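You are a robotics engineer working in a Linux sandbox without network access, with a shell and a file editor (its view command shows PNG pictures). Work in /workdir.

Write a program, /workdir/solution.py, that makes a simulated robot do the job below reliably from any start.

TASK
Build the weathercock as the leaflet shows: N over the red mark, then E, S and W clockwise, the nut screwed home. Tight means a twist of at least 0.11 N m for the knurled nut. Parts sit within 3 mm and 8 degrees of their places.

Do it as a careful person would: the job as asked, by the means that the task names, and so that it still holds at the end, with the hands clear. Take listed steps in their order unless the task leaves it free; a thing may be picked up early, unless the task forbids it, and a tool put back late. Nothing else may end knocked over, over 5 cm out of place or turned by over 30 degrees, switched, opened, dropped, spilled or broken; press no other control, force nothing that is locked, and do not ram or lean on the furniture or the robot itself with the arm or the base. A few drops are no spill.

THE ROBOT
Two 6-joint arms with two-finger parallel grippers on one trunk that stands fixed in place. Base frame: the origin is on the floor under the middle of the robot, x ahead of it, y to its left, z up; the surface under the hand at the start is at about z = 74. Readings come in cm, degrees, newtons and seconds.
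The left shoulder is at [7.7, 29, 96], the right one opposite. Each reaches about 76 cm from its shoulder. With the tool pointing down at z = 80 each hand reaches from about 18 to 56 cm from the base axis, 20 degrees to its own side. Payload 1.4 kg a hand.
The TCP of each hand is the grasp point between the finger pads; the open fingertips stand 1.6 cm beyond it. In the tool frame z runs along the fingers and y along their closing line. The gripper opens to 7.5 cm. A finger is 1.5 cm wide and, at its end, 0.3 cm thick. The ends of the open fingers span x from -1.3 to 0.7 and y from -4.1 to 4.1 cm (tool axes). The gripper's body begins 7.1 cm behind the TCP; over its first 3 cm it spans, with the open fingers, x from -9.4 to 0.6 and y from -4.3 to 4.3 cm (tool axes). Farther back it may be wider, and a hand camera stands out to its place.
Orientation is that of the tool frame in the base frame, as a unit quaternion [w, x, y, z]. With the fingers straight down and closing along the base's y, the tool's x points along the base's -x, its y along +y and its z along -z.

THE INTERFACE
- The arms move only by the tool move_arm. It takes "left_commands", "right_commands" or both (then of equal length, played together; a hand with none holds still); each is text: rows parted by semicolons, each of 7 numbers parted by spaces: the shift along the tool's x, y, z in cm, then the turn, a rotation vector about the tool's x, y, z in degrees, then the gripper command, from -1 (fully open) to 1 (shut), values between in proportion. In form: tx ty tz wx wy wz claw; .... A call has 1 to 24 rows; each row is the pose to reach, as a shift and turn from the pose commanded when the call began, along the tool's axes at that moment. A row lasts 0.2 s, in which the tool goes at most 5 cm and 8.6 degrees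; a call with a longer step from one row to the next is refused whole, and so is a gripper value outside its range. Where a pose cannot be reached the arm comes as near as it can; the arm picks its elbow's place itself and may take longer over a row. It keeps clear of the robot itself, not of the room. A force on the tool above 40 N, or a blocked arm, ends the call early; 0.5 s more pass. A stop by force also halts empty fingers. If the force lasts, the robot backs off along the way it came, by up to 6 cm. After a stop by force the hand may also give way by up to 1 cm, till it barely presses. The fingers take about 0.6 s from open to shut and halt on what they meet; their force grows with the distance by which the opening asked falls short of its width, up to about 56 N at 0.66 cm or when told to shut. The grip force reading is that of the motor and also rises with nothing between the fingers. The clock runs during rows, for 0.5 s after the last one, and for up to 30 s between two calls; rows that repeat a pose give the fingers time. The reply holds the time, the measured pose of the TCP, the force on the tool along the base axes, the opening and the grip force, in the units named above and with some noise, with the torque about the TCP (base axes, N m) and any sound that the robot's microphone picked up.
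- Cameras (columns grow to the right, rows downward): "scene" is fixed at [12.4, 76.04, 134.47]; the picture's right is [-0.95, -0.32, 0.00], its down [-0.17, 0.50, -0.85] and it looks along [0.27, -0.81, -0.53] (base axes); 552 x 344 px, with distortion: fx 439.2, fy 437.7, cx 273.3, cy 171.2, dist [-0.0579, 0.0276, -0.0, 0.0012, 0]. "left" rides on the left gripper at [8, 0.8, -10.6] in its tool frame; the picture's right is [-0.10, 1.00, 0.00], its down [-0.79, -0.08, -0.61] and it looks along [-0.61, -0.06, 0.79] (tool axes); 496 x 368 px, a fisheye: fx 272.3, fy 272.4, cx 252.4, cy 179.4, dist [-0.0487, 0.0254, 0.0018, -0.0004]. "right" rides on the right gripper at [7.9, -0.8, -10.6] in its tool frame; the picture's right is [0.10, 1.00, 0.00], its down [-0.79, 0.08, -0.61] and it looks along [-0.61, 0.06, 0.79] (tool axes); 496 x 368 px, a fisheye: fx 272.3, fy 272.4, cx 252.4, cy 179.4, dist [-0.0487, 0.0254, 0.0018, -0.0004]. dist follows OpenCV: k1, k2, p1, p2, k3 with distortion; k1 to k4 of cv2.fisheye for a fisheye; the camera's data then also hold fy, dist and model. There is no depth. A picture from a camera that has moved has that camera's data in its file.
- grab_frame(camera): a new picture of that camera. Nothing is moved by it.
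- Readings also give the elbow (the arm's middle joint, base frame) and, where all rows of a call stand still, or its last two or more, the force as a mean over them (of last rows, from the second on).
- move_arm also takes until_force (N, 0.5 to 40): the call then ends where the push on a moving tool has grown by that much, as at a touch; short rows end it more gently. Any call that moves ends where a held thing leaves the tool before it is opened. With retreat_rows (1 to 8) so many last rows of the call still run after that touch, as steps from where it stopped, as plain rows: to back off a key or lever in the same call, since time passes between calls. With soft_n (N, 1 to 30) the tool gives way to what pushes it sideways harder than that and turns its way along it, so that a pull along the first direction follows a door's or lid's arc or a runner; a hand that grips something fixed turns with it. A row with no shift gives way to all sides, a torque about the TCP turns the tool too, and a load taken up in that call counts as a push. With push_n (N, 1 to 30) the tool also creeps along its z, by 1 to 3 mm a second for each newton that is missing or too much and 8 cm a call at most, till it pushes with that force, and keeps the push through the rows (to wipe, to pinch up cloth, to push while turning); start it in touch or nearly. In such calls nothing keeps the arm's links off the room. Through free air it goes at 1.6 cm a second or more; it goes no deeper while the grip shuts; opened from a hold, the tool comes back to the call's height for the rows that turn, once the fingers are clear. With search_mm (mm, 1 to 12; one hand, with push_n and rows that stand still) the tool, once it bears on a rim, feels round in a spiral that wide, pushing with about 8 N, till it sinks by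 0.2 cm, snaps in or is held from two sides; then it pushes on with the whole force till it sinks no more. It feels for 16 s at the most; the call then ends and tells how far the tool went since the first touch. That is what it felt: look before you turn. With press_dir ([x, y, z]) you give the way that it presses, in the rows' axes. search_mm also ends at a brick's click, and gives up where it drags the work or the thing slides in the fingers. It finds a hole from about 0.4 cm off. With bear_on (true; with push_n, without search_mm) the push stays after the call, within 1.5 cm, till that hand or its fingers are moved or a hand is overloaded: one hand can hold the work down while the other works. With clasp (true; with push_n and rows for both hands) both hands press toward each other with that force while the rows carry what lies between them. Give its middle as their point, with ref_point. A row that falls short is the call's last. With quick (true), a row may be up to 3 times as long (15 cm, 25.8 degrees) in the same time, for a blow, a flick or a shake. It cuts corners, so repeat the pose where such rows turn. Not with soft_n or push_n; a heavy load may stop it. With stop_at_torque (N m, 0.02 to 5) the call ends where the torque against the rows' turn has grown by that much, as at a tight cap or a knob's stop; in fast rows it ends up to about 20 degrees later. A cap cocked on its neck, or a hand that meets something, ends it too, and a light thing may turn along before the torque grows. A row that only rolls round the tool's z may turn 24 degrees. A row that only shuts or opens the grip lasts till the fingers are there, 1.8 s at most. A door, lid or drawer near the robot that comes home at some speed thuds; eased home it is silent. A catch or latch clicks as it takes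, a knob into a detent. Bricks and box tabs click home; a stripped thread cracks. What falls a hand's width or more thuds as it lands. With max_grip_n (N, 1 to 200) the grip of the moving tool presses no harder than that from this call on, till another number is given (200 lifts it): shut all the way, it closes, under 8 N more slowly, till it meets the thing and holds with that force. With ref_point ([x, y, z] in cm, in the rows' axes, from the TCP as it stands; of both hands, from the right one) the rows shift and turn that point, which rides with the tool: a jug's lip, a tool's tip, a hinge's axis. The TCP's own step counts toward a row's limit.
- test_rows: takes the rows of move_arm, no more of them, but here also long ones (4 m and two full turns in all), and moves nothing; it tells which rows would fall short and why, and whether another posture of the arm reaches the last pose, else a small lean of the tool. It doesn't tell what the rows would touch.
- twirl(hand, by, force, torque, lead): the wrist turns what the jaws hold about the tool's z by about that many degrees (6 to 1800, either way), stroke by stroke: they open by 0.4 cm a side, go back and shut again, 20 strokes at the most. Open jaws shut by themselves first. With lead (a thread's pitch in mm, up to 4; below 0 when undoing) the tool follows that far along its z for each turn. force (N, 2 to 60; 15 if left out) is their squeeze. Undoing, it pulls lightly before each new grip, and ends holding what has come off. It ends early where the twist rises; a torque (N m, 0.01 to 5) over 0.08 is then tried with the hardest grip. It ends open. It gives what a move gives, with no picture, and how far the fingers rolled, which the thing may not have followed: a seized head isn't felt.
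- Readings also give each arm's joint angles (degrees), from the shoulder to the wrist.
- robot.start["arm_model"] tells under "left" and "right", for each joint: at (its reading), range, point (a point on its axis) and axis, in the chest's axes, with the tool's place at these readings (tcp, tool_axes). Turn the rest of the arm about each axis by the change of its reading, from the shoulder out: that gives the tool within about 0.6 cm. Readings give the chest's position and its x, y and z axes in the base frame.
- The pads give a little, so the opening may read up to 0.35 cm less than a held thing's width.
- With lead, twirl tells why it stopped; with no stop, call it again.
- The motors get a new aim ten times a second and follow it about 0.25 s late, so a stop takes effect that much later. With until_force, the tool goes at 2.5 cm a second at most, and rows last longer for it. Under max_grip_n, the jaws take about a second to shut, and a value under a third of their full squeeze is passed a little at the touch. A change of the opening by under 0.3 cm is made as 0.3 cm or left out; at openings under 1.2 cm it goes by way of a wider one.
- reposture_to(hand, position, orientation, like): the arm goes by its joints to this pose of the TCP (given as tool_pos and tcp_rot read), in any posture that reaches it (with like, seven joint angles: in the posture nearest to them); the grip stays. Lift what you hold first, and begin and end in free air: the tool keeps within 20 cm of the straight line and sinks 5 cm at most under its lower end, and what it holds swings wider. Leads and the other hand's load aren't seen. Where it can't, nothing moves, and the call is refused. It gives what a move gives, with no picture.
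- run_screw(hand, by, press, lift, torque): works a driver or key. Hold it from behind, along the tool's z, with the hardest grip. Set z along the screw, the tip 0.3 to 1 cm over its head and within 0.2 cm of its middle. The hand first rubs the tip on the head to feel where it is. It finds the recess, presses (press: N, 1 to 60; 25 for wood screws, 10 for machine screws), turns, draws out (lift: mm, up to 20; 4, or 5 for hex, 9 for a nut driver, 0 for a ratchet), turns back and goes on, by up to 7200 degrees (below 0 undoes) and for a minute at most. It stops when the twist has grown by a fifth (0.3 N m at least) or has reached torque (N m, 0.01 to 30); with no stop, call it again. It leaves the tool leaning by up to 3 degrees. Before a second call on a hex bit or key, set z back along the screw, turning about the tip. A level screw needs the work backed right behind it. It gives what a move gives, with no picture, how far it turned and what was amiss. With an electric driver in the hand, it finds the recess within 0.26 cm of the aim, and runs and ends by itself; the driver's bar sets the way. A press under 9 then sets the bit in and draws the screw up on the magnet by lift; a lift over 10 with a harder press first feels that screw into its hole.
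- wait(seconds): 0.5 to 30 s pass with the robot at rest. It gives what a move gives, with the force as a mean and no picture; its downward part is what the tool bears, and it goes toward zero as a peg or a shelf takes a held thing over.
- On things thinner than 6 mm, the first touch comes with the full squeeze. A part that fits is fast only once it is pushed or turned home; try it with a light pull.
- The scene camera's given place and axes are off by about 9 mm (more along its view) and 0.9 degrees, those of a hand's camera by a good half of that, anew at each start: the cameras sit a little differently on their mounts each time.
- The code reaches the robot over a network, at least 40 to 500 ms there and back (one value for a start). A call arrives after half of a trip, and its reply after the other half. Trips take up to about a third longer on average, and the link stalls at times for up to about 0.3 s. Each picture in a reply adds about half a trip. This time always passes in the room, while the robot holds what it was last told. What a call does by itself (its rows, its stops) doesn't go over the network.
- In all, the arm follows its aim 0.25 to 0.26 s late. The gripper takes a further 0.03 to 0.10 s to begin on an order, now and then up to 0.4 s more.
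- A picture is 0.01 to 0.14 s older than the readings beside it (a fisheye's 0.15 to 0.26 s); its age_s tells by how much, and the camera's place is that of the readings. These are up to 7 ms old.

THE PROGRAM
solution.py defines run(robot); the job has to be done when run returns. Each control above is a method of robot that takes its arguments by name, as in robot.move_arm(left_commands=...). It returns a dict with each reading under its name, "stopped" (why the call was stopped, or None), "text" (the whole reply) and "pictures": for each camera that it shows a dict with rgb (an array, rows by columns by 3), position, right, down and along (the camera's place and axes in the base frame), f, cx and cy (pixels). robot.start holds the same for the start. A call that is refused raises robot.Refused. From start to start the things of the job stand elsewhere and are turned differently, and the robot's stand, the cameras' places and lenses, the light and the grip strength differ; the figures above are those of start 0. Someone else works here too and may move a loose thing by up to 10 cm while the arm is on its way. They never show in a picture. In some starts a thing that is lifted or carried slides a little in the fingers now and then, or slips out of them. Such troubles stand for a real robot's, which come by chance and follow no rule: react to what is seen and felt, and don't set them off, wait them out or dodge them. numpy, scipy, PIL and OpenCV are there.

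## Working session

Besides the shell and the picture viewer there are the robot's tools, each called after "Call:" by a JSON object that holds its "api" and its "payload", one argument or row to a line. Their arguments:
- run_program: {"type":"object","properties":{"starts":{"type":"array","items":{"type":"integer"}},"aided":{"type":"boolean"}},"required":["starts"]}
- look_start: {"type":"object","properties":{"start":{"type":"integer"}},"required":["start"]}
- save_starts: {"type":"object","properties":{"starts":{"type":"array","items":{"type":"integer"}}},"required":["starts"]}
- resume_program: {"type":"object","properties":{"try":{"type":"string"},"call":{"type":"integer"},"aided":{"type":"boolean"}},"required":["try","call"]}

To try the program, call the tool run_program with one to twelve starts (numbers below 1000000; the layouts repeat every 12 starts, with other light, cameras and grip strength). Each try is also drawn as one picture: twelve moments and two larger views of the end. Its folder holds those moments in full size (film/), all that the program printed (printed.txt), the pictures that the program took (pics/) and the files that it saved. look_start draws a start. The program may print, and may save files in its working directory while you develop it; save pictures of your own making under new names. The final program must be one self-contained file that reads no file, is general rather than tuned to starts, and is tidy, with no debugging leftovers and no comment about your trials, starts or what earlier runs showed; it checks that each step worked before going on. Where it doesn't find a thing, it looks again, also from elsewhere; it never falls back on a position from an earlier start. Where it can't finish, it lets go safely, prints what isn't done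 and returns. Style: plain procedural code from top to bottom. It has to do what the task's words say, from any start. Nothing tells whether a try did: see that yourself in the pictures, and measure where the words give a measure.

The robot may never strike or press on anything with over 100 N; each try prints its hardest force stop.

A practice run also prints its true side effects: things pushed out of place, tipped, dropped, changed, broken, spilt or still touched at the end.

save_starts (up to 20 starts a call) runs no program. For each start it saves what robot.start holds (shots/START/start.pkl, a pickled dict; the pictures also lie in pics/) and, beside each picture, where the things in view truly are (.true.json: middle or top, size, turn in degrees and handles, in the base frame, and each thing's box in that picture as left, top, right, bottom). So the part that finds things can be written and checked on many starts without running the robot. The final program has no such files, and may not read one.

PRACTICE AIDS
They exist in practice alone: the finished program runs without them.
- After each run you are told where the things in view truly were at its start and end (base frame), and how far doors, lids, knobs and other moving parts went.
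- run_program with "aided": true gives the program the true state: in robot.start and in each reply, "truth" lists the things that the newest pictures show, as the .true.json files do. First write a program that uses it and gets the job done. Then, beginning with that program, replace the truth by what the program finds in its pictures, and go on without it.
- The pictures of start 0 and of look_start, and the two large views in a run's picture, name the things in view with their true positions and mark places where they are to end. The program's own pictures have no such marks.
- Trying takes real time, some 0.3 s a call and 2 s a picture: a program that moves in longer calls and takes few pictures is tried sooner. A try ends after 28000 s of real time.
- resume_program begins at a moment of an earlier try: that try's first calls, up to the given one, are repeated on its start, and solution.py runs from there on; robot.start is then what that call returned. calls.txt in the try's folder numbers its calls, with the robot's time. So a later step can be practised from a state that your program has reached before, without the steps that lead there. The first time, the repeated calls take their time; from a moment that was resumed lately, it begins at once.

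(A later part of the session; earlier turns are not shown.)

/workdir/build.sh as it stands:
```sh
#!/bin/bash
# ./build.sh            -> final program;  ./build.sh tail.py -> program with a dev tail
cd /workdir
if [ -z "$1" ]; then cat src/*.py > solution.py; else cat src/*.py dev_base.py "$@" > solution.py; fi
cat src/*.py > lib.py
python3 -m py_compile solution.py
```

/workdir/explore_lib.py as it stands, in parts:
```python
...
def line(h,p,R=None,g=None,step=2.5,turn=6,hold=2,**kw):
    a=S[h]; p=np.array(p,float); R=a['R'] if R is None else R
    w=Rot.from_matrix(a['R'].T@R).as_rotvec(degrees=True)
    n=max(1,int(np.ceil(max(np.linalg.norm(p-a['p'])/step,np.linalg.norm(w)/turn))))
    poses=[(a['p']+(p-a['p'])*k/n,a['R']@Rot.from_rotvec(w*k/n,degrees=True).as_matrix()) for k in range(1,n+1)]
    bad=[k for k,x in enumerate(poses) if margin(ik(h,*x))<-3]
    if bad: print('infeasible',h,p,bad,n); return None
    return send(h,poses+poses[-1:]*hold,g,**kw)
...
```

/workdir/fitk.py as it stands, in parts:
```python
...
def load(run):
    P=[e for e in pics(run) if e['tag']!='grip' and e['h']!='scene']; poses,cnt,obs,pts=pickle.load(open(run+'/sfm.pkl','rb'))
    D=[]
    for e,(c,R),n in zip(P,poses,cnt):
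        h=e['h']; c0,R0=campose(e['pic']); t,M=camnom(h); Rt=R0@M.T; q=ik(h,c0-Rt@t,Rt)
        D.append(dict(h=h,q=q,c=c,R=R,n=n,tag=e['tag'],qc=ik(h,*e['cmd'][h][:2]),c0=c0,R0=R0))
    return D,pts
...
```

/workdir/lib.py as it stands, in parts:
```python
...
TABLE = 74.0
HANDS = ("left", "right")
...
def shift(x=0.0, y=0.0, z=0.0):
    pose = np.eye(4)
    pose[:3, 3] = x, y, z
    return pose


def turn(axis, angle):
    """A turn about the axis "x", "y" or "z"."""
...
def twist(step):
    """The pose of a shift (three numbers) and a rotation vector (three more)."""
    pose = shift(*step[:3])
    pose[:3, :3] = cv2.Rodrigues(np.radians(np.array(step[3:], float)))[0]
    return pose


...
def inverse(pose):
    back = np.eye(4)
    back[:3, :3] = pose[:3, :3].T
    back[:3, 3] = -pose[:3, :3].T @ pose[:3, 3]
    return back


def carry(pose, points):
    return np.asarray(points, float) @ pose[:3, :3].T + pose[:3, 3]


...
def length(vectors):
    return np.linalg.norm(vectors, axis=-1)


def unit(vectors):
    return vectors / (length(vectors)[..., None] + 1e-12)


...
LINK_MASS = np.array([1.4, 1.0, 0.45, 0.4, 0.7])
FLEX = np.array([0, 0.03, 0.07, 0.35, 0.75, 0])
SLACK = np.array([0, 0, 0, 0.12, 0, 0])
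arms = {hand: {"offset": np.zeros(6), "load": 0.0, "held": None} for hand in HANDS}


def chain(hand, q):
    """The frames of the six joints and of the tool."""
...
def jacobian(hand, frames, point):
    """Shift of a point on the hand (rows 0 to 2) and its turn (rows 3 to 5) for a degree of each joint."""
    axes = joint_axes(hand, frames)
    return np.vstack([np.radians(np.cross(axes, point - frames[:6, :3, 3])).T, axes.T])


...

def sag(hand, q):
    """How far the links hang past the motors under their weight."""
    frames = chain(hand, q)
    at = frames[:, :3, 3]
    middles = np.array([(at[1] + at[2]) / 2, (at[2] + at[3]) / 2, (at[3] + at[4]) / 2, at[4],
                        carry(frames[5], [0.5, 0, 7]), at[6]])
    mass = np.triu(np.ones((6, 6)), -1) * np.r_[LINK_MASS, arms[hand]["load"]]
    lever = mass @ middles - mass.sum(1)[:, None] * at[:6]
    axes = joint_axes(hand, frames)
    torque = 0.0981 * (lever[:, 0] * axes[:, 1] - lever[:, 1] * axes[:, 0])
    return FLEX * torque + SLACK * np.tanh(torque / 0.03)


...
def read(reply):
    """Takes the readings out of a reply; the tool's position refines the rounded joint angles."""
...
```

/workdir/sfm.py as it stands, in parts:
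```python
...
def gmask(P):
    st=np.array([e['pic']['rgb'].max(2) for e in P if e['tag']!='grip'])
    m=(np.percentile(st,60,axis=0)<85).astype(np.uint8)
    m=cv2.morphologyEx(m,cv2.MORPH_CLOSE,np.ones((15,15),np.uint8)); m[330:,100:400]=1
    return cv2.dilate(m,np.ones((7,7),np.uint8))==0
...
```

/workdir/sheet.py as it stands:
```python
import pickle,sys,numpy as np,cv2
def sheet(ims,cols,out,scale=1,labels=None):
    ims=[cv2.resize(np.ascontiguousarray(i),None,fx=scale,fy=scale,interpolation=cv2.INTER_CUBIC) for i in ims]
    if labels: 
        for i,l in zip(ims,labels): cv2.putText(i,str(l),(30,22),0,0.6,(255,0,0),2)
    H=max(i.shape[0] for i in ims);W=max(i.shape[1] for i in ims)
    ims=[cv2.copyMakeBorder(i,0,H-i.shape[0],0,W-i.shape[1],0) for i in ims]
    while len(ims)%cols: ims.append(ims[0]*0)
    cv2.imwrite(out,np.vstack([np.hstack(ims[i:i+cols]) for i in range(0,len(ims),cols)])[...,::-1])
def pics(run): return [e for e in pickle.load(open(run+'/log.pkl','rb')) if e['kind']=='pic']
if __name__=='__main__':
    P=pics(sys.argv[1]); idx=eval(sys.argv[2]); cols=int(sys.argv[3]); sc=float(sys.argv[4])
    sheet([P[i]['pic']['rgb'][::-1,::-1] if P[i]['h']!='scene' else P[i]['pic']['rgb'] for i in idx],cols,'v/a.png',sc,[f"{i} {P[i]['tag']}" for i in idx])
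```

```bash
cd /workdir && cat > layouts.py <<'E'
import json,glob,numpy as np,cv2
SHORT={'large copper ball':'large','compass hub':'hub','north arm':'N','east arm':'E','south arm':'S','west arm':'W','small copper ball':'small','bearing ring':'ring','wind arrow':'arrow','copper cockerel':'cock','knurled nut':'nut','weathercock foot':'foot'}
def layout(s):
    d={}
    for f in glob.glob(f'/workdir/shots/{s}/pics/*.true.json'):
        for t in json.load(open(f))['things']: d[SHORT[t['name']]]=t
    return d
if __name__=='__main__':
    ims=[]
    for s in range(12):
        d=layout(s); im=np.full((330,480,3),255,np.uint8); P=lambda x,y:(int(240-y*3.8),int(350-x*3.8))
        for sg in(1,-1):
            for r in (20,50,60): cv2.circle(im,P(6,30*sg),int(r*3.8),(225,225,225),1)
        for n,t in d.items():
            x,y,z=t['centre']; a=np.radians(t['yaw']); L=t['size'][0]/2
            if n in 'NESW' or n in('arrow','cock'):
                cv2.arrowedLine(im,P(x-L*np.cos(a),y-L*np.sin(a)),P(x+L*np.cos(a),y+L*np.sin(a)),(0,0,200) if t['tilt']>45 or n not in 'NESW' else (0,150,0),2,tipLength=.2)
            else: cv2.circle(im,P(x,y),int(L*3.8),(200,0,0),1)
            cv2.putText(im,n,P(x,y-2),0,.4,(0,0,0),1)
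        if 'foot' in d:
            x,y,_=d['foot']['centre']; cv2.line(im,P(x+18,y+21),P(x+18,y-21),(0,0,0),1)
        cv2.putText(im,str(s),(5,20),0,.7,(0,0,0),2); cv2.rectangle(im,(0,0),(479,329),(0,0,0))
        ims.append(im)
        print(s,' '.join(f"{n}({t['centre'][0]:.0f},{t['centre'][1]:.0f},{t['yaw']:.0f})" for n,t in d.items()))
    cv2.imwrite('v/layouts.png',np.vstack([np.hstack(ims[i:i+4]) for i in range(0,12,4)]))
E
python3 layouts.py
```

```text
0 large(54,34,-177) hub(29,-3,-35) N(61,14,27) E(45,14,-1) S(35,17,-29) W(43,-3,-67) small(48,-30,73) ring(56,-23,-138) arrow(28,-22,45) cock(65,-27,-64) nut(59,-15,-43) foot(54,-4,-90)
1 large(33,12,89) hub(55,17,-95) N(38,23,87) E(64,27,-94) S(69,38,-120) W(58,47,-67) small(34,2,136) ring(45,-38,1) arrow(31,-19,-57) cock(60,-31,125) nut(42,-8,168) foot(54,1,-90)
2 large(38,18,-5) hub(50,46,4) N(31,25,-6) E(64,30,99) S(56,18,159) W(39,2,146) small(53,-28,-2) ring(50,-19,98) arrow(51,-42,17) cock(35,-23,-160) nut(60,-17,-79) foot(54,1,-90)
3 large(43,18,172) hub(56,22,148) N(70,11,42) E(34,34,129) S(64,36,106) W(33,10,-12) small(33,-10,78) ring(43,-41,-53) arrow(47,-20,50) cock(63,-15,-156) nut(38,-2,-34)
4 large(33,15,-123) hub(61,11,81) N(49,13,84) E(70,34,-124) S(35,5,134) W(52,33,28) small(38,-46,-51) ring(49,-29,64) arrow(37,-18,-157) cock(71,-35,-83) nut(54,-17,-105) foot(54,-4,-90)
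5 large(36,14,57) hub(44,33,142) N(43,48,-69) E(69,32,175) S(75,43,-157) W(59,31,71) small(36,4,-87) ring(50,0,151) arrow(48,-24,-161) cock(62,-2,-129) nut(44,-3,65) foot(59,16,-90)
6 large(30,39,-57) hub(50,27,-154) N(58,46,-177) E(64,29,-109) S(35,12,-111) W(33,27,128) small(55,-6,27) ring(66,9,74) arrow(28,-14,101) cock(48,-19,68) nut(46,-2,-153) foot(54,11,-90)
7 large(46,17,-11) hub(35,-4,60) N(66,34,69) E(32,29,-51) S(36,10,124) W(56,18,46) small(45,-32,42) ring(46,-26,45) arrow(38,-16,2) cock(67,-19,100) nut(53,-34,-119)
8 large(46,25,-114) hub(57,20,-30) N(35,19,-138) E(66,22,91) S(39,41,-34) W(42,9,-179) small(46,-30,-20) ring(46,-17,144) arrow(27,-26,-44) cock(71,-29,-125) nut(60,-13,95) foot(54,1,-90)
9 large(38,13,127) hub(66,32,6) N(37,45,-2) E(71,53,-40) S(36,27,-105) W(53,26,145) small(45,-26,-161) ring(55,-10,-80) arrow(49,-2,12) cock(34,-23,-26) nut(66,1,85) foot(54,11,-90)
10 large(26,21,50) hub(51,17,147) N(48,41,-14) E(41,24,86) S(67,37,116) W(35,25,-146) small(69,-12,-83) ring(35,-6,166) arrow(34,-39,-178) cock(48,-25,2) nut(52,-19,-13) foot(54,1,-90)
11 large(47,25,-47) hub(58,26,173) N(63,39,61) E(48,50,65) S(39,35,-37) W(34,10,-90) small(38,-3,-31) ring(68,-19,-133) arrow(47,-11,-79) cock(60,-6,-114) nut(38,-29,-120) foot(54,11,-90)
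```

View /workdir/v/layouts.png

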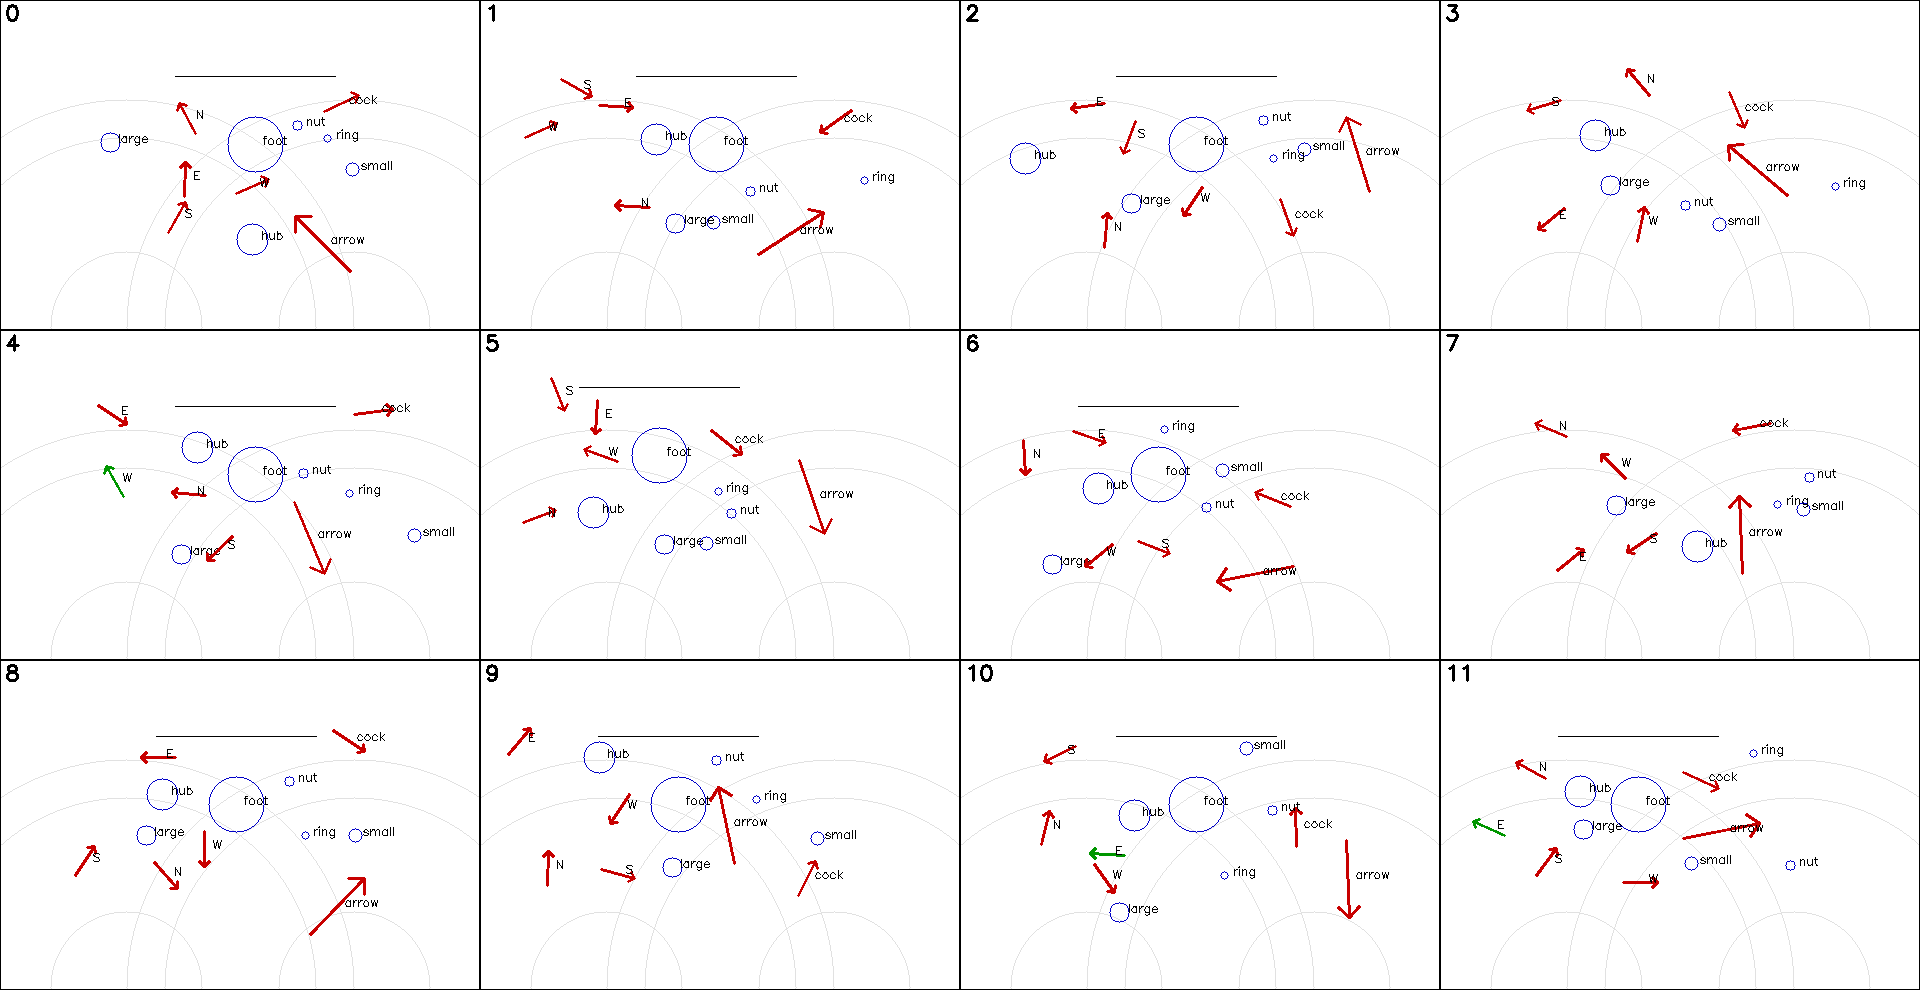

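```bash
cd /workdir && cat explore_lib.py | head -60; cat e5.py; python3 - <<'E'
import pickle
L=pickle.load(open('/workdir/runs/005_start0/log.pkl','rb'))
e=[x for x in L if x['kind']=='pic'][0]
print(e.keys()); print({k:v for k,v in e['pic'].items() if k!='rgb'}); print([ (k,type(v)) for k,v in e.items()])
s=pickle.load(open('/workdir/shots/0/start.pkl','rb')); print(s.keys()); print({k:v for k,v in s['pictures']['left'].items() if k!='rgb'})
E
```

```text
import pickle, cv2
S={}
LOG=[]
def init(robot):
    S['robot']=robot; S['r']=robot.start
    for h in SIDE:
        S[h]=dict(p=np.array(robot.start[h+'_tool_pos']),R=quat(robot.start[h+'_tcp_rot']),g=-1)
def meas(h): return np.array(S['r'][h+'_tool_pos']),quat(S['r'][h+'_tcp_rot'])
def send(h,poses,g=None,**kw):
    a=S[h]
    if g is not None: a['g']=g
    while poses:
        part,poses=poses[:24],poses[24:]
        rows=[list(a['R'].T@(p-a['p']))+list(Rot.from_matrix(a['R'].T@R).as_rotvec(degrees=True))+[a['g']] for p,R in part]
        r=S['robot'].move_arm(**{h+'_commands':'; '.join(' '.join('%.4f'%x for x in r) for r in rows)},**kw)
        S['r']=r; a['p'],a['R']=part[-1]
        LOG.append(dict(kind='move',h=h,cmd=(a['p'],a['R']),r=dict(r),kw=kw))
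        if r['stopped'] or 'out of reach' in r['text']:
            print('STOP',r['stopped'],[l for l in r['text'].split('\n') if 'reach' in l])
            a['p'],a['R']=meas(h); break
    return r
def line(h,p,R=None,g=None,step=2.5,turn=6,hold=2,**kw):
    a=S[h]; p=np.array(p,float); R=a['R'] if R is None else R
    w=Rot.from_matrix(a['R'].T@R).as_rotvec(degrees=True)
    n=max(1,int(np.ceil(max(np.linalg.norm(p-a['p'])/step,np.linalg.norm(w)/turn))))
    poses=[(a['p']+(p-a['p'])*k/n,a['R']@Rot.from_rotvec(w*k/n,degrees=True).as_matrix()) for k in range(1,n+1)]
    bad=[k for k,x in enumerate(poses) if margin(ik(h,*x))<-3]
    if bad: print('infeasible',h,p,bad,n); return None
    return send(h,poses+poses[-1:]*hold,g,**kw)
def joint(h,p,R,g=None,hold=2):
    a=S[h]; q0=ik(h,a['p'],a['R']); q1=ik(h,np.array(p,float),R)
    if margin(q1)<0: print('infeasible',h,p,q1); return None
    n=1
    while True:
        poses=[fk(h,q0+(q1-q0)*k/n) for k in range(n+1)]
        if all(np.linalg.norm(x[0]-y[0])<3.5 and Rot.from_matrix(x[1].T@y[1]).magnitude()<np.radians(7.5) for x,y in zip(poses,poses[1:])): break
        n+=1
    return send(h,poses[1:]+poses[-1:]*hold,g)
def snap(cam,tag=''):
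    r=S['robot'].grab_frame(camera=cam)
    LOG.append(dict(kind='pic',h=cam,tag=tag,pic=r['pictures'][cam],r=dict(S['r']),cmd={h:(S[h]['p'],S[h]['R'],S[h]['g']) for h in SIDE},truth=r.get('truth')))
    return r['pictures'][cam]
def aim(h,p,tilt,az=0,roll=0):
    a=np.degrees(np.arctan2(p[1]-30*SIDE[h],p[0]-6))
    return rz(a+az)@ry(-tilt)@DOWN@rz(roll)
def save():
    pickle.dump(LOG,open('log.pkl','wb'))
def goj(h,T,n=None):
    q=readings_for(h,T); q0=arms[h]['q']; d,a=gap_between(tool(h),T); n=n or max(2,int(max(d/3,a/6))+1)
    follow(h,[q0+(q-q0)*(1-np.cos(np.pi*k/n))/2 for k in range(1,n+1)]); return q
def run(robot):
    connect(robot); h='left'; A=arms[h]
    T=tool_pose([54,22,92],-10,45); q=goj(h,T); out={}
    # staircase on all joints
    rec=[]
    for s in [1]*30+[-1]*40+[1]*20:
        send(h,[A['aim']+s*0.1]); rec.append(np.r_[A['aim']-q,A['q']-q])
    out['stair']=np.array(rec)
    # slow continuous ramps of different lengths
    rec=[]
    for amt,n in [(1,5),(1,5),(1,10),(1,10),(1,20),(.5,10),(.5,10),(.5,2),(.5,2),(1,1),(-3,10),(-1,5),(-1,5),(-1,10),(-1,10),(-1,20),(-.5,10),(-.5,10),(-.5,2),(-.5,2),(-1,1)]:
        a=A['aim'].copy(); send(h,[a+amt*k/n for k in range(1,n+1)]); rec.append(np.r_[amt,n,A['aim']-A['q']])
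    out['ramp']=np.array(rec)
    # decaying dither about an aim
    rec=[]; rng=np.random.default_rng(0)
    for amp,n in [(1.6,12)]*8+[(1.6,22)]*8+[(2.2,22)]*8:
        a=q+rng.normal(size=6)*0.4
        send(h,[a+FRICTION*(amp-(amp-0.6)*k/n)*(-1)**k for k in range(n)]+[a]); rec.append(np.r_[amp,n,A['aim']-A['q']])
    out['dither']=np.array(rec)
    pickle.dump(out,open('o.pkl','wb'))
dict_keys(['kind', 'h', 'tag', 'pic', 'r', 'cmd', 'truth'])
{'position': array([ 26.61,  22.44, 104.05]), 'right': array([0.4583, 0.8885, 0.0196]), 'down': array([ 0.5392, -0.2956,  0.7885]), 'along': array([ 0.7065, -0.3509, -0.6147]), 'f': 272.3, 'cx': 252.4, 'cy': 179.4, 'fy': 272.4, 'dist': array([-0.0487,  0.0254,  0.0018, -0.0004]), 'model': 'fisheye', 'age_s': 0.243}
[('kind', <class 'str'>), ('h', <class 'str'>), ('tag', <class 'str'>), ('pic', <class 'dict'>), ('r', <class 'dict'>), ('cmd', <class 'dict'>), ('truth', <class 'list'>)]
dict_keys(['stopped', 'text', 'time', 'left_tool_pos', 'left_tcp_rot', 'left_contact_force', 'left_torque', 'left_finger_gap', 'left_gripper_force', 'left_joint angles', 'left_elbow', 'right_tool_pos', 'right_tcp_rot', 'right_contact_force', 'right_torque', 'right_finger_gap', 'right_gripper_force', 'right_joint angles', 'right_elbow', 'chest position', 'chest axes', 'pictures', 'arm_model'])
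{'position': array([ 22.84,  13.68, 109.11]), 'right': array([ 0.1035,  0.9946, -0.0119]), 'down': array([ 0.7863, -0.0746,  0.6134]), 'along': array([ 0.6091, -0.0728, -0.7897]), 'f': 272.3, 'cx': 252.4, 'cy': 179.4, 'fy': 272.4, 'dist': array([-0.0487,  0.0254,  0.0018, -0.0004]), 'model': 'fisheye', 'age_s': 0.227}
```

```bash
cd /workdir && python3 - <<'E'
import re
s=open('src/a_geometry.py').read()
s=s.replace('''FLEX = np.array([0, 0.03, 0.07, 0.35, 0.75, 0])
SLACK = np.array([0, 0, 0, 0.12, 0, 0])
arms = {hand: {"offset": np.zeros(6), "load": 0.0, "held": None} for hand in HANDS}
''','''FLEX = np.array([0, 0.03, 0.07, 0.35, 0.75, 0])
SLACK = np.array([0, 0, 0, 0.12, 0, 0])
arms = {hand: {"offset": np.zeros(6), "flex": FLEX.copy(), "slack": SLACK.copy(), "load": 0.0, "held": None}
        for hand in HANDS}
''')
s=s.replace('''def sag(hand, q):
    """How far the links hang past the motors under their weight."""
''','''def weight_torque(hand, q):
    """The torque of the arm's weight on each joint, in N m."""
''')
s=s.replace('''    torque = 0.0981 * (lever[:, 0] * axes[:, 1] - lever[:, 1] * axes[:, 0])
    return FLEX * torque + SLACK * np.tanh(torque / 0.03)
''','''    return 0.0981 * (lever[:, 0] * axes[:, 1] - lever[:, 1] * axes[:, 0])


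def sag(hand, q):
    """How far the links hang past the motors under their weight."""
    torque = weight_torque(hand, q)
    return arms[hand]["flex"] * torque + arms[hand]["slack"] * np.tanh(torque / 0.03)
''')
open('src/a_geometry.py','w').write(s)
E
cat > src/c_camera.py <<'E'
# ---------------------------------------------------------------- the hand cameras

def learn_cameras(start):
    """Takes each hand camera's lens and its stated place on the gripper from the first pictures."""
    for hand, arm in arms.items():
        picture = start["pictures"][hand]
        camera, given = shift(*picture["position"]), shift(*start[hand + "_tool_pos"])
        camera[:3, :3] = Rotation.from_matrix(np.c_[picture["right"], picture["down"], picture["along"]]).as_matrix()
        given[:3, :3] = Rotation.from_quat(np.roll(start[hand + "_tcp_rot"], -1)).as_matrix()
        arm["mount"] = inverse(given) @ camera
        arm["lens"] = {"focus": np.array([picture["f"], picture["fy"]]), "size": picture["rgb"].shape[1::-1],
                       "middle": np.array([picture["cx"], picture["cy"]]), "bend": np.array(picture["dist"])}


def bent(lens, angle):
    k, square = lens["bend"].tolist(), angle * angle
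    return 1 + square * (k[0] + square * (k[1] + square * (k[2] + square * k[3])))


def to_pixels(lens, points):
    """Where points, given in the camera's frame, show in its picture."""
    out = np.hypot(points[..., 0], points[..., 1]) + 1e-9
    angle = np.arctan2(out, points[..., 2])
    return lens["middle"] + lens["focus"] * points[..., :2] * (angle * bent(lens, angle) / out)[..., None]


def to_rays(lens, pixels):
    flat = (np.asarray(pixels, float) - lens["middle"]) / lens["focus"]
    out = length(flat) + 1e-9
    angle = out
    for _ in range(6):
        angle = out / bent(lens, angle)
    return np.concatenate([flat * (np.sin(angle) / out)[..., None], np.cos(angle)[..., None]], -1)


def project(view, points):
    return to_pixels(view["lens"], carry(inverse(view["camera"]), points))


def cast(view, pixels, height=TABLE):
    """Where the rays through pixels meet a level plane."""
    rays = to_rays(view["lens"], pixels) @ view["camera"][:3, :3].T
    eye = view["camera"][:3, 3]
    return eye + rays * ((height - eye[2]) / np.minimum(rays[..., 2], -1e-3))[..., None]


def sample(image, pixels):
    """The image's values at an array of pixels, which has two leading axes."""
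    return cv2.remap(image, np.ascontiguousarray(pixels, np.float32), None, cv2.INTER_LINEAR)


E
cat > src/e_calibration.py <<'E'
# ---------------------------------------------------------------- calibration

MAP_CORNER, MAP_STEP, MAP_SIZE = np.array([12.0, -70.0]), 0.125, (1120, 656)
JOINT_PLAY = np.array([0.17, 0.06, 0.06, 0.08, 0.08, 0.15])
CALIBRATION_SPREAD = np.r_[[3.0] * 6, 0.01, 0.03, 0.06, 0.25, 0.4, 0.4, 0.01, 0.01, 0.01, 0.1, 0.1, 0.1,
                           [0.35] * 3, [0.8] * 3]


def map_points(cells, height=TABLE, step=MAP_STEP):
    """The places of cells (column, row) of the table's map."""
    flat = MAP_CORNER + step * np.asarray(cells, float)[..., ::-1]
    return np.concatenate([flat, np.full(flat.shape[:-1] + (1,), height)], -1)


def map_pixels(view, height=TABLE, coarser=1):
    """For each cell of the map its pixel in the view, and whether the view shows it well."""
    columns, rows = MAP_SIZE[0] // 8, MAP_SIZE[1] // 8
    points = map_points(np.dstack(np.meshgrid(np.arange(columns), np.arange(rows))) * 8 + 4 - coarser / 2, height)
    rays = points - view["camera"][:3, 3]
    good = ((length(rays) < 65) & (unit(rays)[..., 2] < -0.35)).astype(np.uint8)
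    size = (MAP_SIZE[0] // coarser, MAP_SIZE[1] // coarser)
    pixels = cv2.resize(project(view, points).astype(np.float32), size, interpolation=cv2.INTER_LINEAR)
    return pixels, (cv2.resize(good, size, interpolation=cv2.INTER_NEAREST) > 0) & (sample(view["clear"], pixels) > 0)


def table_grain(view):
    """The view laid flat on the table, with its fine pattern only, and where that is valid."""
    pixels, good = map_pixels(view)
    flat = np.log(cv2.remap(view["rgb"], pixels, None, cv2.INTER_CUBIC).astype(np.float32) + 12)
    grain = np.clip(128 + 110 * (flat - cv2.blur(cv2.blur(flat, (13, 13)), (13, 13))), 0, 255).astype(np.uint8)
    return grain, cv2.erode(good.astype(np.uint8), np.ones((25, 25), np.uint8), borderValue=0)


def best_match(patch, window):
    """How far from the window's middle the patch fits, or None if no place stands out."""
    scores = cv2.matchTemplate(window, patch, cv2.TM_CCOEFF_NORMED)
    _, best, _, (x, y) = cv2.minMaxLoc(scores)
    if best < 0.75 or min(x, y) < 1 or max(x, y) > len(scores) - 2:
        return None
    around = scores[y - 1:y + 2, x - 1:x + 2].copy()
    scores[max(0, y - 3):y + 4, max(0, x - 3):x + 4] = -1
    if scores.max() > best - 0.08:
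        return None
    before, after = around[[1, 0], [0, 1]], around[[1, 2], [2, 1]]
    return np.array([x, y]) - len(scores) // 2 + 0.5 * (before - after) / (before + after - 2 * best - 1e-9)


def match_grain(views, search, across):
    """Pairs of pixels in two views that show the same spot of the table."""
    flats = [table_grain(view) for view in views]
    reach, matches = 10 + search, {}
    for i, (grain, good) in enumerate(flats):
        corners = cv2.goodFeaturesToTrack(cv2.GaussianBlur(grain[..., 0], (0, 0), 1), 90, 0.004, 20,
                                          mask=good, blockSize=9)
        for x, y in ([] if corners is None else corners[:, 0].astype(int)):
            if min(x, y, MAP_SIZE[0] - 1 - x, MAP_SIZE[1] - 1 - y) < reach:
                continue
            for j, (other, other_good) in enumerate(flats):
                if j != i and other_good[y, x] and (across or views[j]["hand"] == views[i]["hand"]):
                    off = best_match(grain[y - 10:y + 11, x - 10:x + 11],
                                     other[y - reach:y + reach + 1, x - reach:x + reach + 1])
                    if off is not None and other_good[y + round(off[1]), x + round(off[0])]:
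                        matches.setdefault((i, j), []).append([(x, y), (x, y) + off])
    return {(i, j): [project(views[k], map_points(np.array(cells)[:, n])) for n, k in enumerate((i, j))]
            for (i, j), cells in matches.items()}


def place_view(view):
    """Works out the view's camera from the readings, with the play that its joints had."""
    hand = view["hand"]
    view["frames"] = chain(hand, view["q"] + arms[hand]["offset"] + sag(hand, view["q"]) + view["play"])
    view["camera"] = view["frames"][6] @ arms[hand]["mount"]


def table_moves(view, pixels):
    """The spots of the table behind pixels, and how they move with the camera's shift and turn."""
    spots = cast(view, pixels)
    rays = spots - view["camera"][:3, 3]
    flat = np.eye(3)[:2] - (rays[:, :2] / rays[:, 2:])[:, :, None] * [0, 0, 1]
    return spots[:, :2], np.concatenate([flat, np.radians(np.cross(rays[:, None], flat))], 2)


def calibration_moves(views):
    """How each camera moves with its arm's 24 constants and with the play of its joints."""
    moves = np.zeros((6 * len(views), 48 + 6 * len(views)))
    for i, view in enumerate(views):
        hand, rows = view["hand"], slice(6 * i, 6 * i + 6)
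        joints = jacobian(hand, view["frames"], view["camera"][:3, 3])
        torque, first = weight_torque(hand, view["q"]), 24 * HANDS.index(hand)
        moves[rows, first:first + 24] = np.hstack([joints, joints * torque, joints * np.tanh(torque / 0.03),
                                                   np.kron(np.eye(2), view["camera"][:3, :3])])
        moves[rows, 48 + 6 * i:54 + 6 * i] = joints
    return moves


def adjust(views, matches, state, coarse):
    """Fits the arms' constants so that the matched spots of the table fall together; gives the share that does."""
    spread = np.r_[np.tile(CALIBRATION_SPREAD, 2), np.tile(JOINT_PLAY, len(views))]
    for scale in np.geomspace(coarse, 0.04, 12):
        normal, pull, misses = np.zeros((6 * len(views),) * 2), np.zeros(6 * len(views)), []
        for (i, j), pixels in matches.items():
            (a, a_moves), (b, b_moves) = table_moves(views[i], pixels[0]), table_moves(views[j], pixels[1])
            misses.append(length(a - b))
            weight = np.repeat(1 / (1 + (misses[-1] / scale) ** 2) ** 1.5 / (2 * scale) ** 2, 2)
            moves = np.concatenate([a_moves, -b_moves], 2).reshape(-1, 12)
            index = np.r_[6 * i:6 * i + 6, 6 * j:6 * j + 6]
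            normal[np.ix_(index, index)] += moves.T * weight @ moves
            pull[index] -= moves.T @ (weight * (a - b).ravel())
        moves = calibration_moves(views)
        step = np.linalg.solve(moves.T @ normal @ moves + np.diag(spread ** -2), moves.T @ pull - state / spread ** 2)
        state += step
        for arm, change in zip(arms.values(), step[:48].reshape(2, 4, 6)):
            arm["offset"] += change[0]
            arm["flex"] += change[1]
            arm["slack"] += change[2]
            arm["mount"] = arm["mount"] @ twist(change[3])
        for view, play in zip(views, state[48:].reshape(-1, 6)):
            view["play"] = play
            place_view(view)
    return np.mean(np.concatenate(misses) < 0.1)


E
./build.sh; cat > t_cal.py <<'E'
import sys,pickle,time
from lib import *
import sfm
from sheet import pics
np.set_printoptions(precision=2,suppress=True,linewidth=200)
run=sys.argv[1]; st=int(run.split('start')[-1])
P=[e for e in pics(run) if e['tag']!='grip' and e['h']!='scene']
ref=pickle.load(open(run+'/sfm.pkl','rb'))[0]
masks={h:sfm.gmask([e for e in P if e['h']==h]).astype(np.uint8) for h in HANDS}
e0={h:[e for e in P if e['h']==h][0] for h in HANDS}
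start={'pictures':{h:e0[h]['pic'] for h in HANDS}}
for h in HANDS:
    for k in ('_tool_pos','_tcp_rot'): start[h+k]=e0[h]['r'][h+k]
learn_cameras(start)
views=[]
for n,e in enumerate(P):
    if not eval(sys.argv[2]): continue
    read(e['r']); h=e['h']
    v=dict(hand=h,rgb=e['pic']['rgb'],q=arms[h]['q'].copy(),lens=arms[h]['lens'],clear=masks[h],play=np.zeros(6),n=n,tag=e['tag']); place_view(v); views.append(v)
print(len(views),[v['tag'] for v in views])
state=np.zeros(48+6*len(views))
for search,across,coarse in ((24,False,3),(32,True,3),(5,True,.2)):
    t=time.time(); m=match_grain(views,search,across); t1=time.time(); s=adjust(views,m,state,coarse)
    print(sum(len(x[0]) for x in m.values()),s,t1-t,time.time()-t1); print(state[:48].reshape(8,6)[[0,3,4,7]])
print(state[:48].reshape(8,6))
print(state[48:].reshape(-1,6).std(0))
d=np.array([v['camera'][:3,3]-ref[v['n']][0] for v in views]); print(d.mean(0),d.std(0))
pickle.dump((views,arms,m),open(run+'/cal.pkl','wb'))
E
python3 t_cal.py runs/005_start0 "n%4==0"; python3 t_cal.py runs/005_start0 "n%4==1"
```

```text
34 ['home', 'walk', 'walk', 'walk', 'walk', 'walk', 'walk', 'walk', 'walk', 'walk', 'walk', 'walk', 'walk', 'walk', 'hyst0+1', 'hyst2+1', 'hyst4+1', 'home', 'walk', 'walk', 'walk', 'walk', 'walk', 'walk', 'walk', 'walk', 'walk', 'walk', 'walk', 'walk', 'walk', 'hyst0+1', 'hyst2+1', 'hyst4+1']
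4384 0.38366788321167883 17.288393020629883 1.147834300994873
[[-0.    1.75 -0.73  1.31 -0.29 -1.65]
 [ 0.31  0.32  0.62  0.11  0.16 -0.14]
 [ 0.02  1.47 -0.27  4.16  2.97  2.71]
 [ 0.05  0.3   0.27 -0.31 -0.22 -0.02]]
5703 0.32754690513764684 29.85398817062378 1.6099319458007812
[[ 1.49  1.67 -1.15  1.36 -0.18 -1.61]
 [ 0.37  0.22  0.56  0.29  0.07 -0.31]
 [-1.1   1.96 -1.14  4.55  2.94  2.93]
 [ 0.07  0.35  0.37 -0.28 -0.25 -0.06]]
4681 0.4823755607776116 10.919890642166138 1.3583934307098389
[[ 1.16  0.55 -0.53  1.   -0.15 -1.72]
 [ 0.35  0.06  0.74  0.17  0.16 -0.19]
 [-1.17  0.93 -0.43  3.84  3.    2.77]
 [ 0.01  0.17  0.3  -0.27 -0.19  0.07]]
[[ 1.16  0.55 -0.53  1.   -0.15 -1.72]
 [ 0.   -0.02  0.   -0.02  0.09 -0.  ]
 [ 0.    0.   -0.   -0.03  0.1  -0.  ]
 [ 0.35  0.06  0.74  0.17  0.16 -0.19]
 [-1.17  0.93 -0.43  3.84  3.    2.77]
 [ 0.    0.    0.03  0.2   0.01  0.  ]
 [ 0.    0.   -0.    0.03  0.09  0.  ]
 [ 0.01  0.17  0.3  -0.27 -0.19  0.07]]
[0.16 0.02 0.02 0.02 0.05 0.06]
[-0.11 -0.64  0.46] [1.06 0.66 0.91]
34 ['walk', 'walk', 'walk', 'walk', 'walk', 'walk', 'walk', 'walk', 'walk', 'walk', 'walk', 'walk', 'walk', 'walk', 'hyst0-1', 'hyst2-1', 'hyst4-1', 'walk', 'walk', 'walk', 'walk', 'walk', 'walk', 'walk', 'walk', 'walk', 'walk', 'walk', 'walk', 'walk', 'walk', 'hyst0-1', 'hyst2-1', 'hyst4-1']
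4552 0.40531634446397186 15.822553634643555 1.129981279373169
[[-0.07  0.9  -0.35  1.22 -0.5  -1.83]
 [ 0.41  0.18  0.57  0.06  0.17 -0.27]
 [-0.03  0.57 -0.33  3.81  3.07  2.8 ]
 [-0.    0.2   0.35 -0.02 -0.19  0.09]]
6252 0.31973768394113883 29.612218856811523 1.9060320854187012
[[ 1.2   1.05 -0.56  0.95 -0.69 -1.8 ]
 [ 0.45  0.11  0.62  0.25  0.17 -0.33]
 [-0.82  1.15 -0.39  4.18  3.18  2.87]
 [ 0.03  0.27  0.37 -0.16 -0.21  0.03]]
5361 0.4987875396381272 11.440091371536255 1.5347692966461182
[[ 0.71  0.29 -0.06  0.94 -0.45 -1.87]
 [ 0.41  0.23  0.57  0.29  0.18 -0.26]
 [-0.36  0.53 -0.53  3.93  3.    2.75]
 [-0.02  0.13  0.43 -0.05 -0.19  0.11]]
[[ 0.71  0.29 -0.06  0.94 -0.45 -1.87]
 [ 0.   -0.01 -0.   -0.18  0.09 -0.01]
 [ 0.    0.   -0.    0.03  0.01 -0.01]
 [ 0.41  0.23  0.57  0.29  0.18 -0.26]
 [-0.36  0.53 -0.53  3.93  3.    2.75]
 [ 0.   -0.   -0.01  0.15  0.51 -0.02]
 [ 0.    0.   -0.    0.03  0.01 -0.04]
 [-0.02  0.13  0.43 -0.05 -0.19  0.11]]
[0.15 0.03 0.02 0.05 0.04 0.07]
[ 0.02 -0.11  0.36] [1.15 0.99 1.51]
```

```bash
cd /workdir && cat > t_cal2.py <<'E'
import sys,pickle
from lib import *
import lib
from sheet import sheet
np.set_printoptions(precision=2,suppress=True,linewidth=200)
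views,A,m=pickle.load(open(sys.argv[1]+'/cal.pkl','rb'))
acc=np.zeros((656,1120,3));cnt=np.zeros((656,1120,1))
for v in views:
    p,g=map_pixels(v); acc+=sample(v['rgb'],p)*g[...,None]; cnt+=g[...,None]
im=(acc/np.maximum(cnt,1)).astype(np.uint8).copy()
for (i,j),px in m.items():
    a=cast(views[i],px[0]);b=cast(views[j],px[1])
    for p,q in zip(a,b):
        c=((p[:2]-MAP_CORNER)/MAP_STEP)[::-1]; e=length(p-q)
        cv2.circle(im,(int(c[0]+np.random.randn()*2),int(c[1]+np.random.randn()*2)),1,(0,200,0) if e<.05 else (255,255,0) if e<.12 else (255,0,0),-1)
g,ok=table_grain(views[3])
sheet([im[::-1,::-1],(g*ok[...,None])[::-1,::-1]],1,'v/a.png',1.0)
poses,cnt,obs,pts=pickle.load(open(sys.argv[1]+'/sfm.pkl','rb'))
print(np.histogram(pts[:,2],np.arange(73,78,.2))[0])
E
python3 t_cal2.py runs/005_start0
```

```text
[263 261 213 177 489 572 100 190 119 152  78 221 111 103  49  40  42  27  62  39  18  21  26  29]
```

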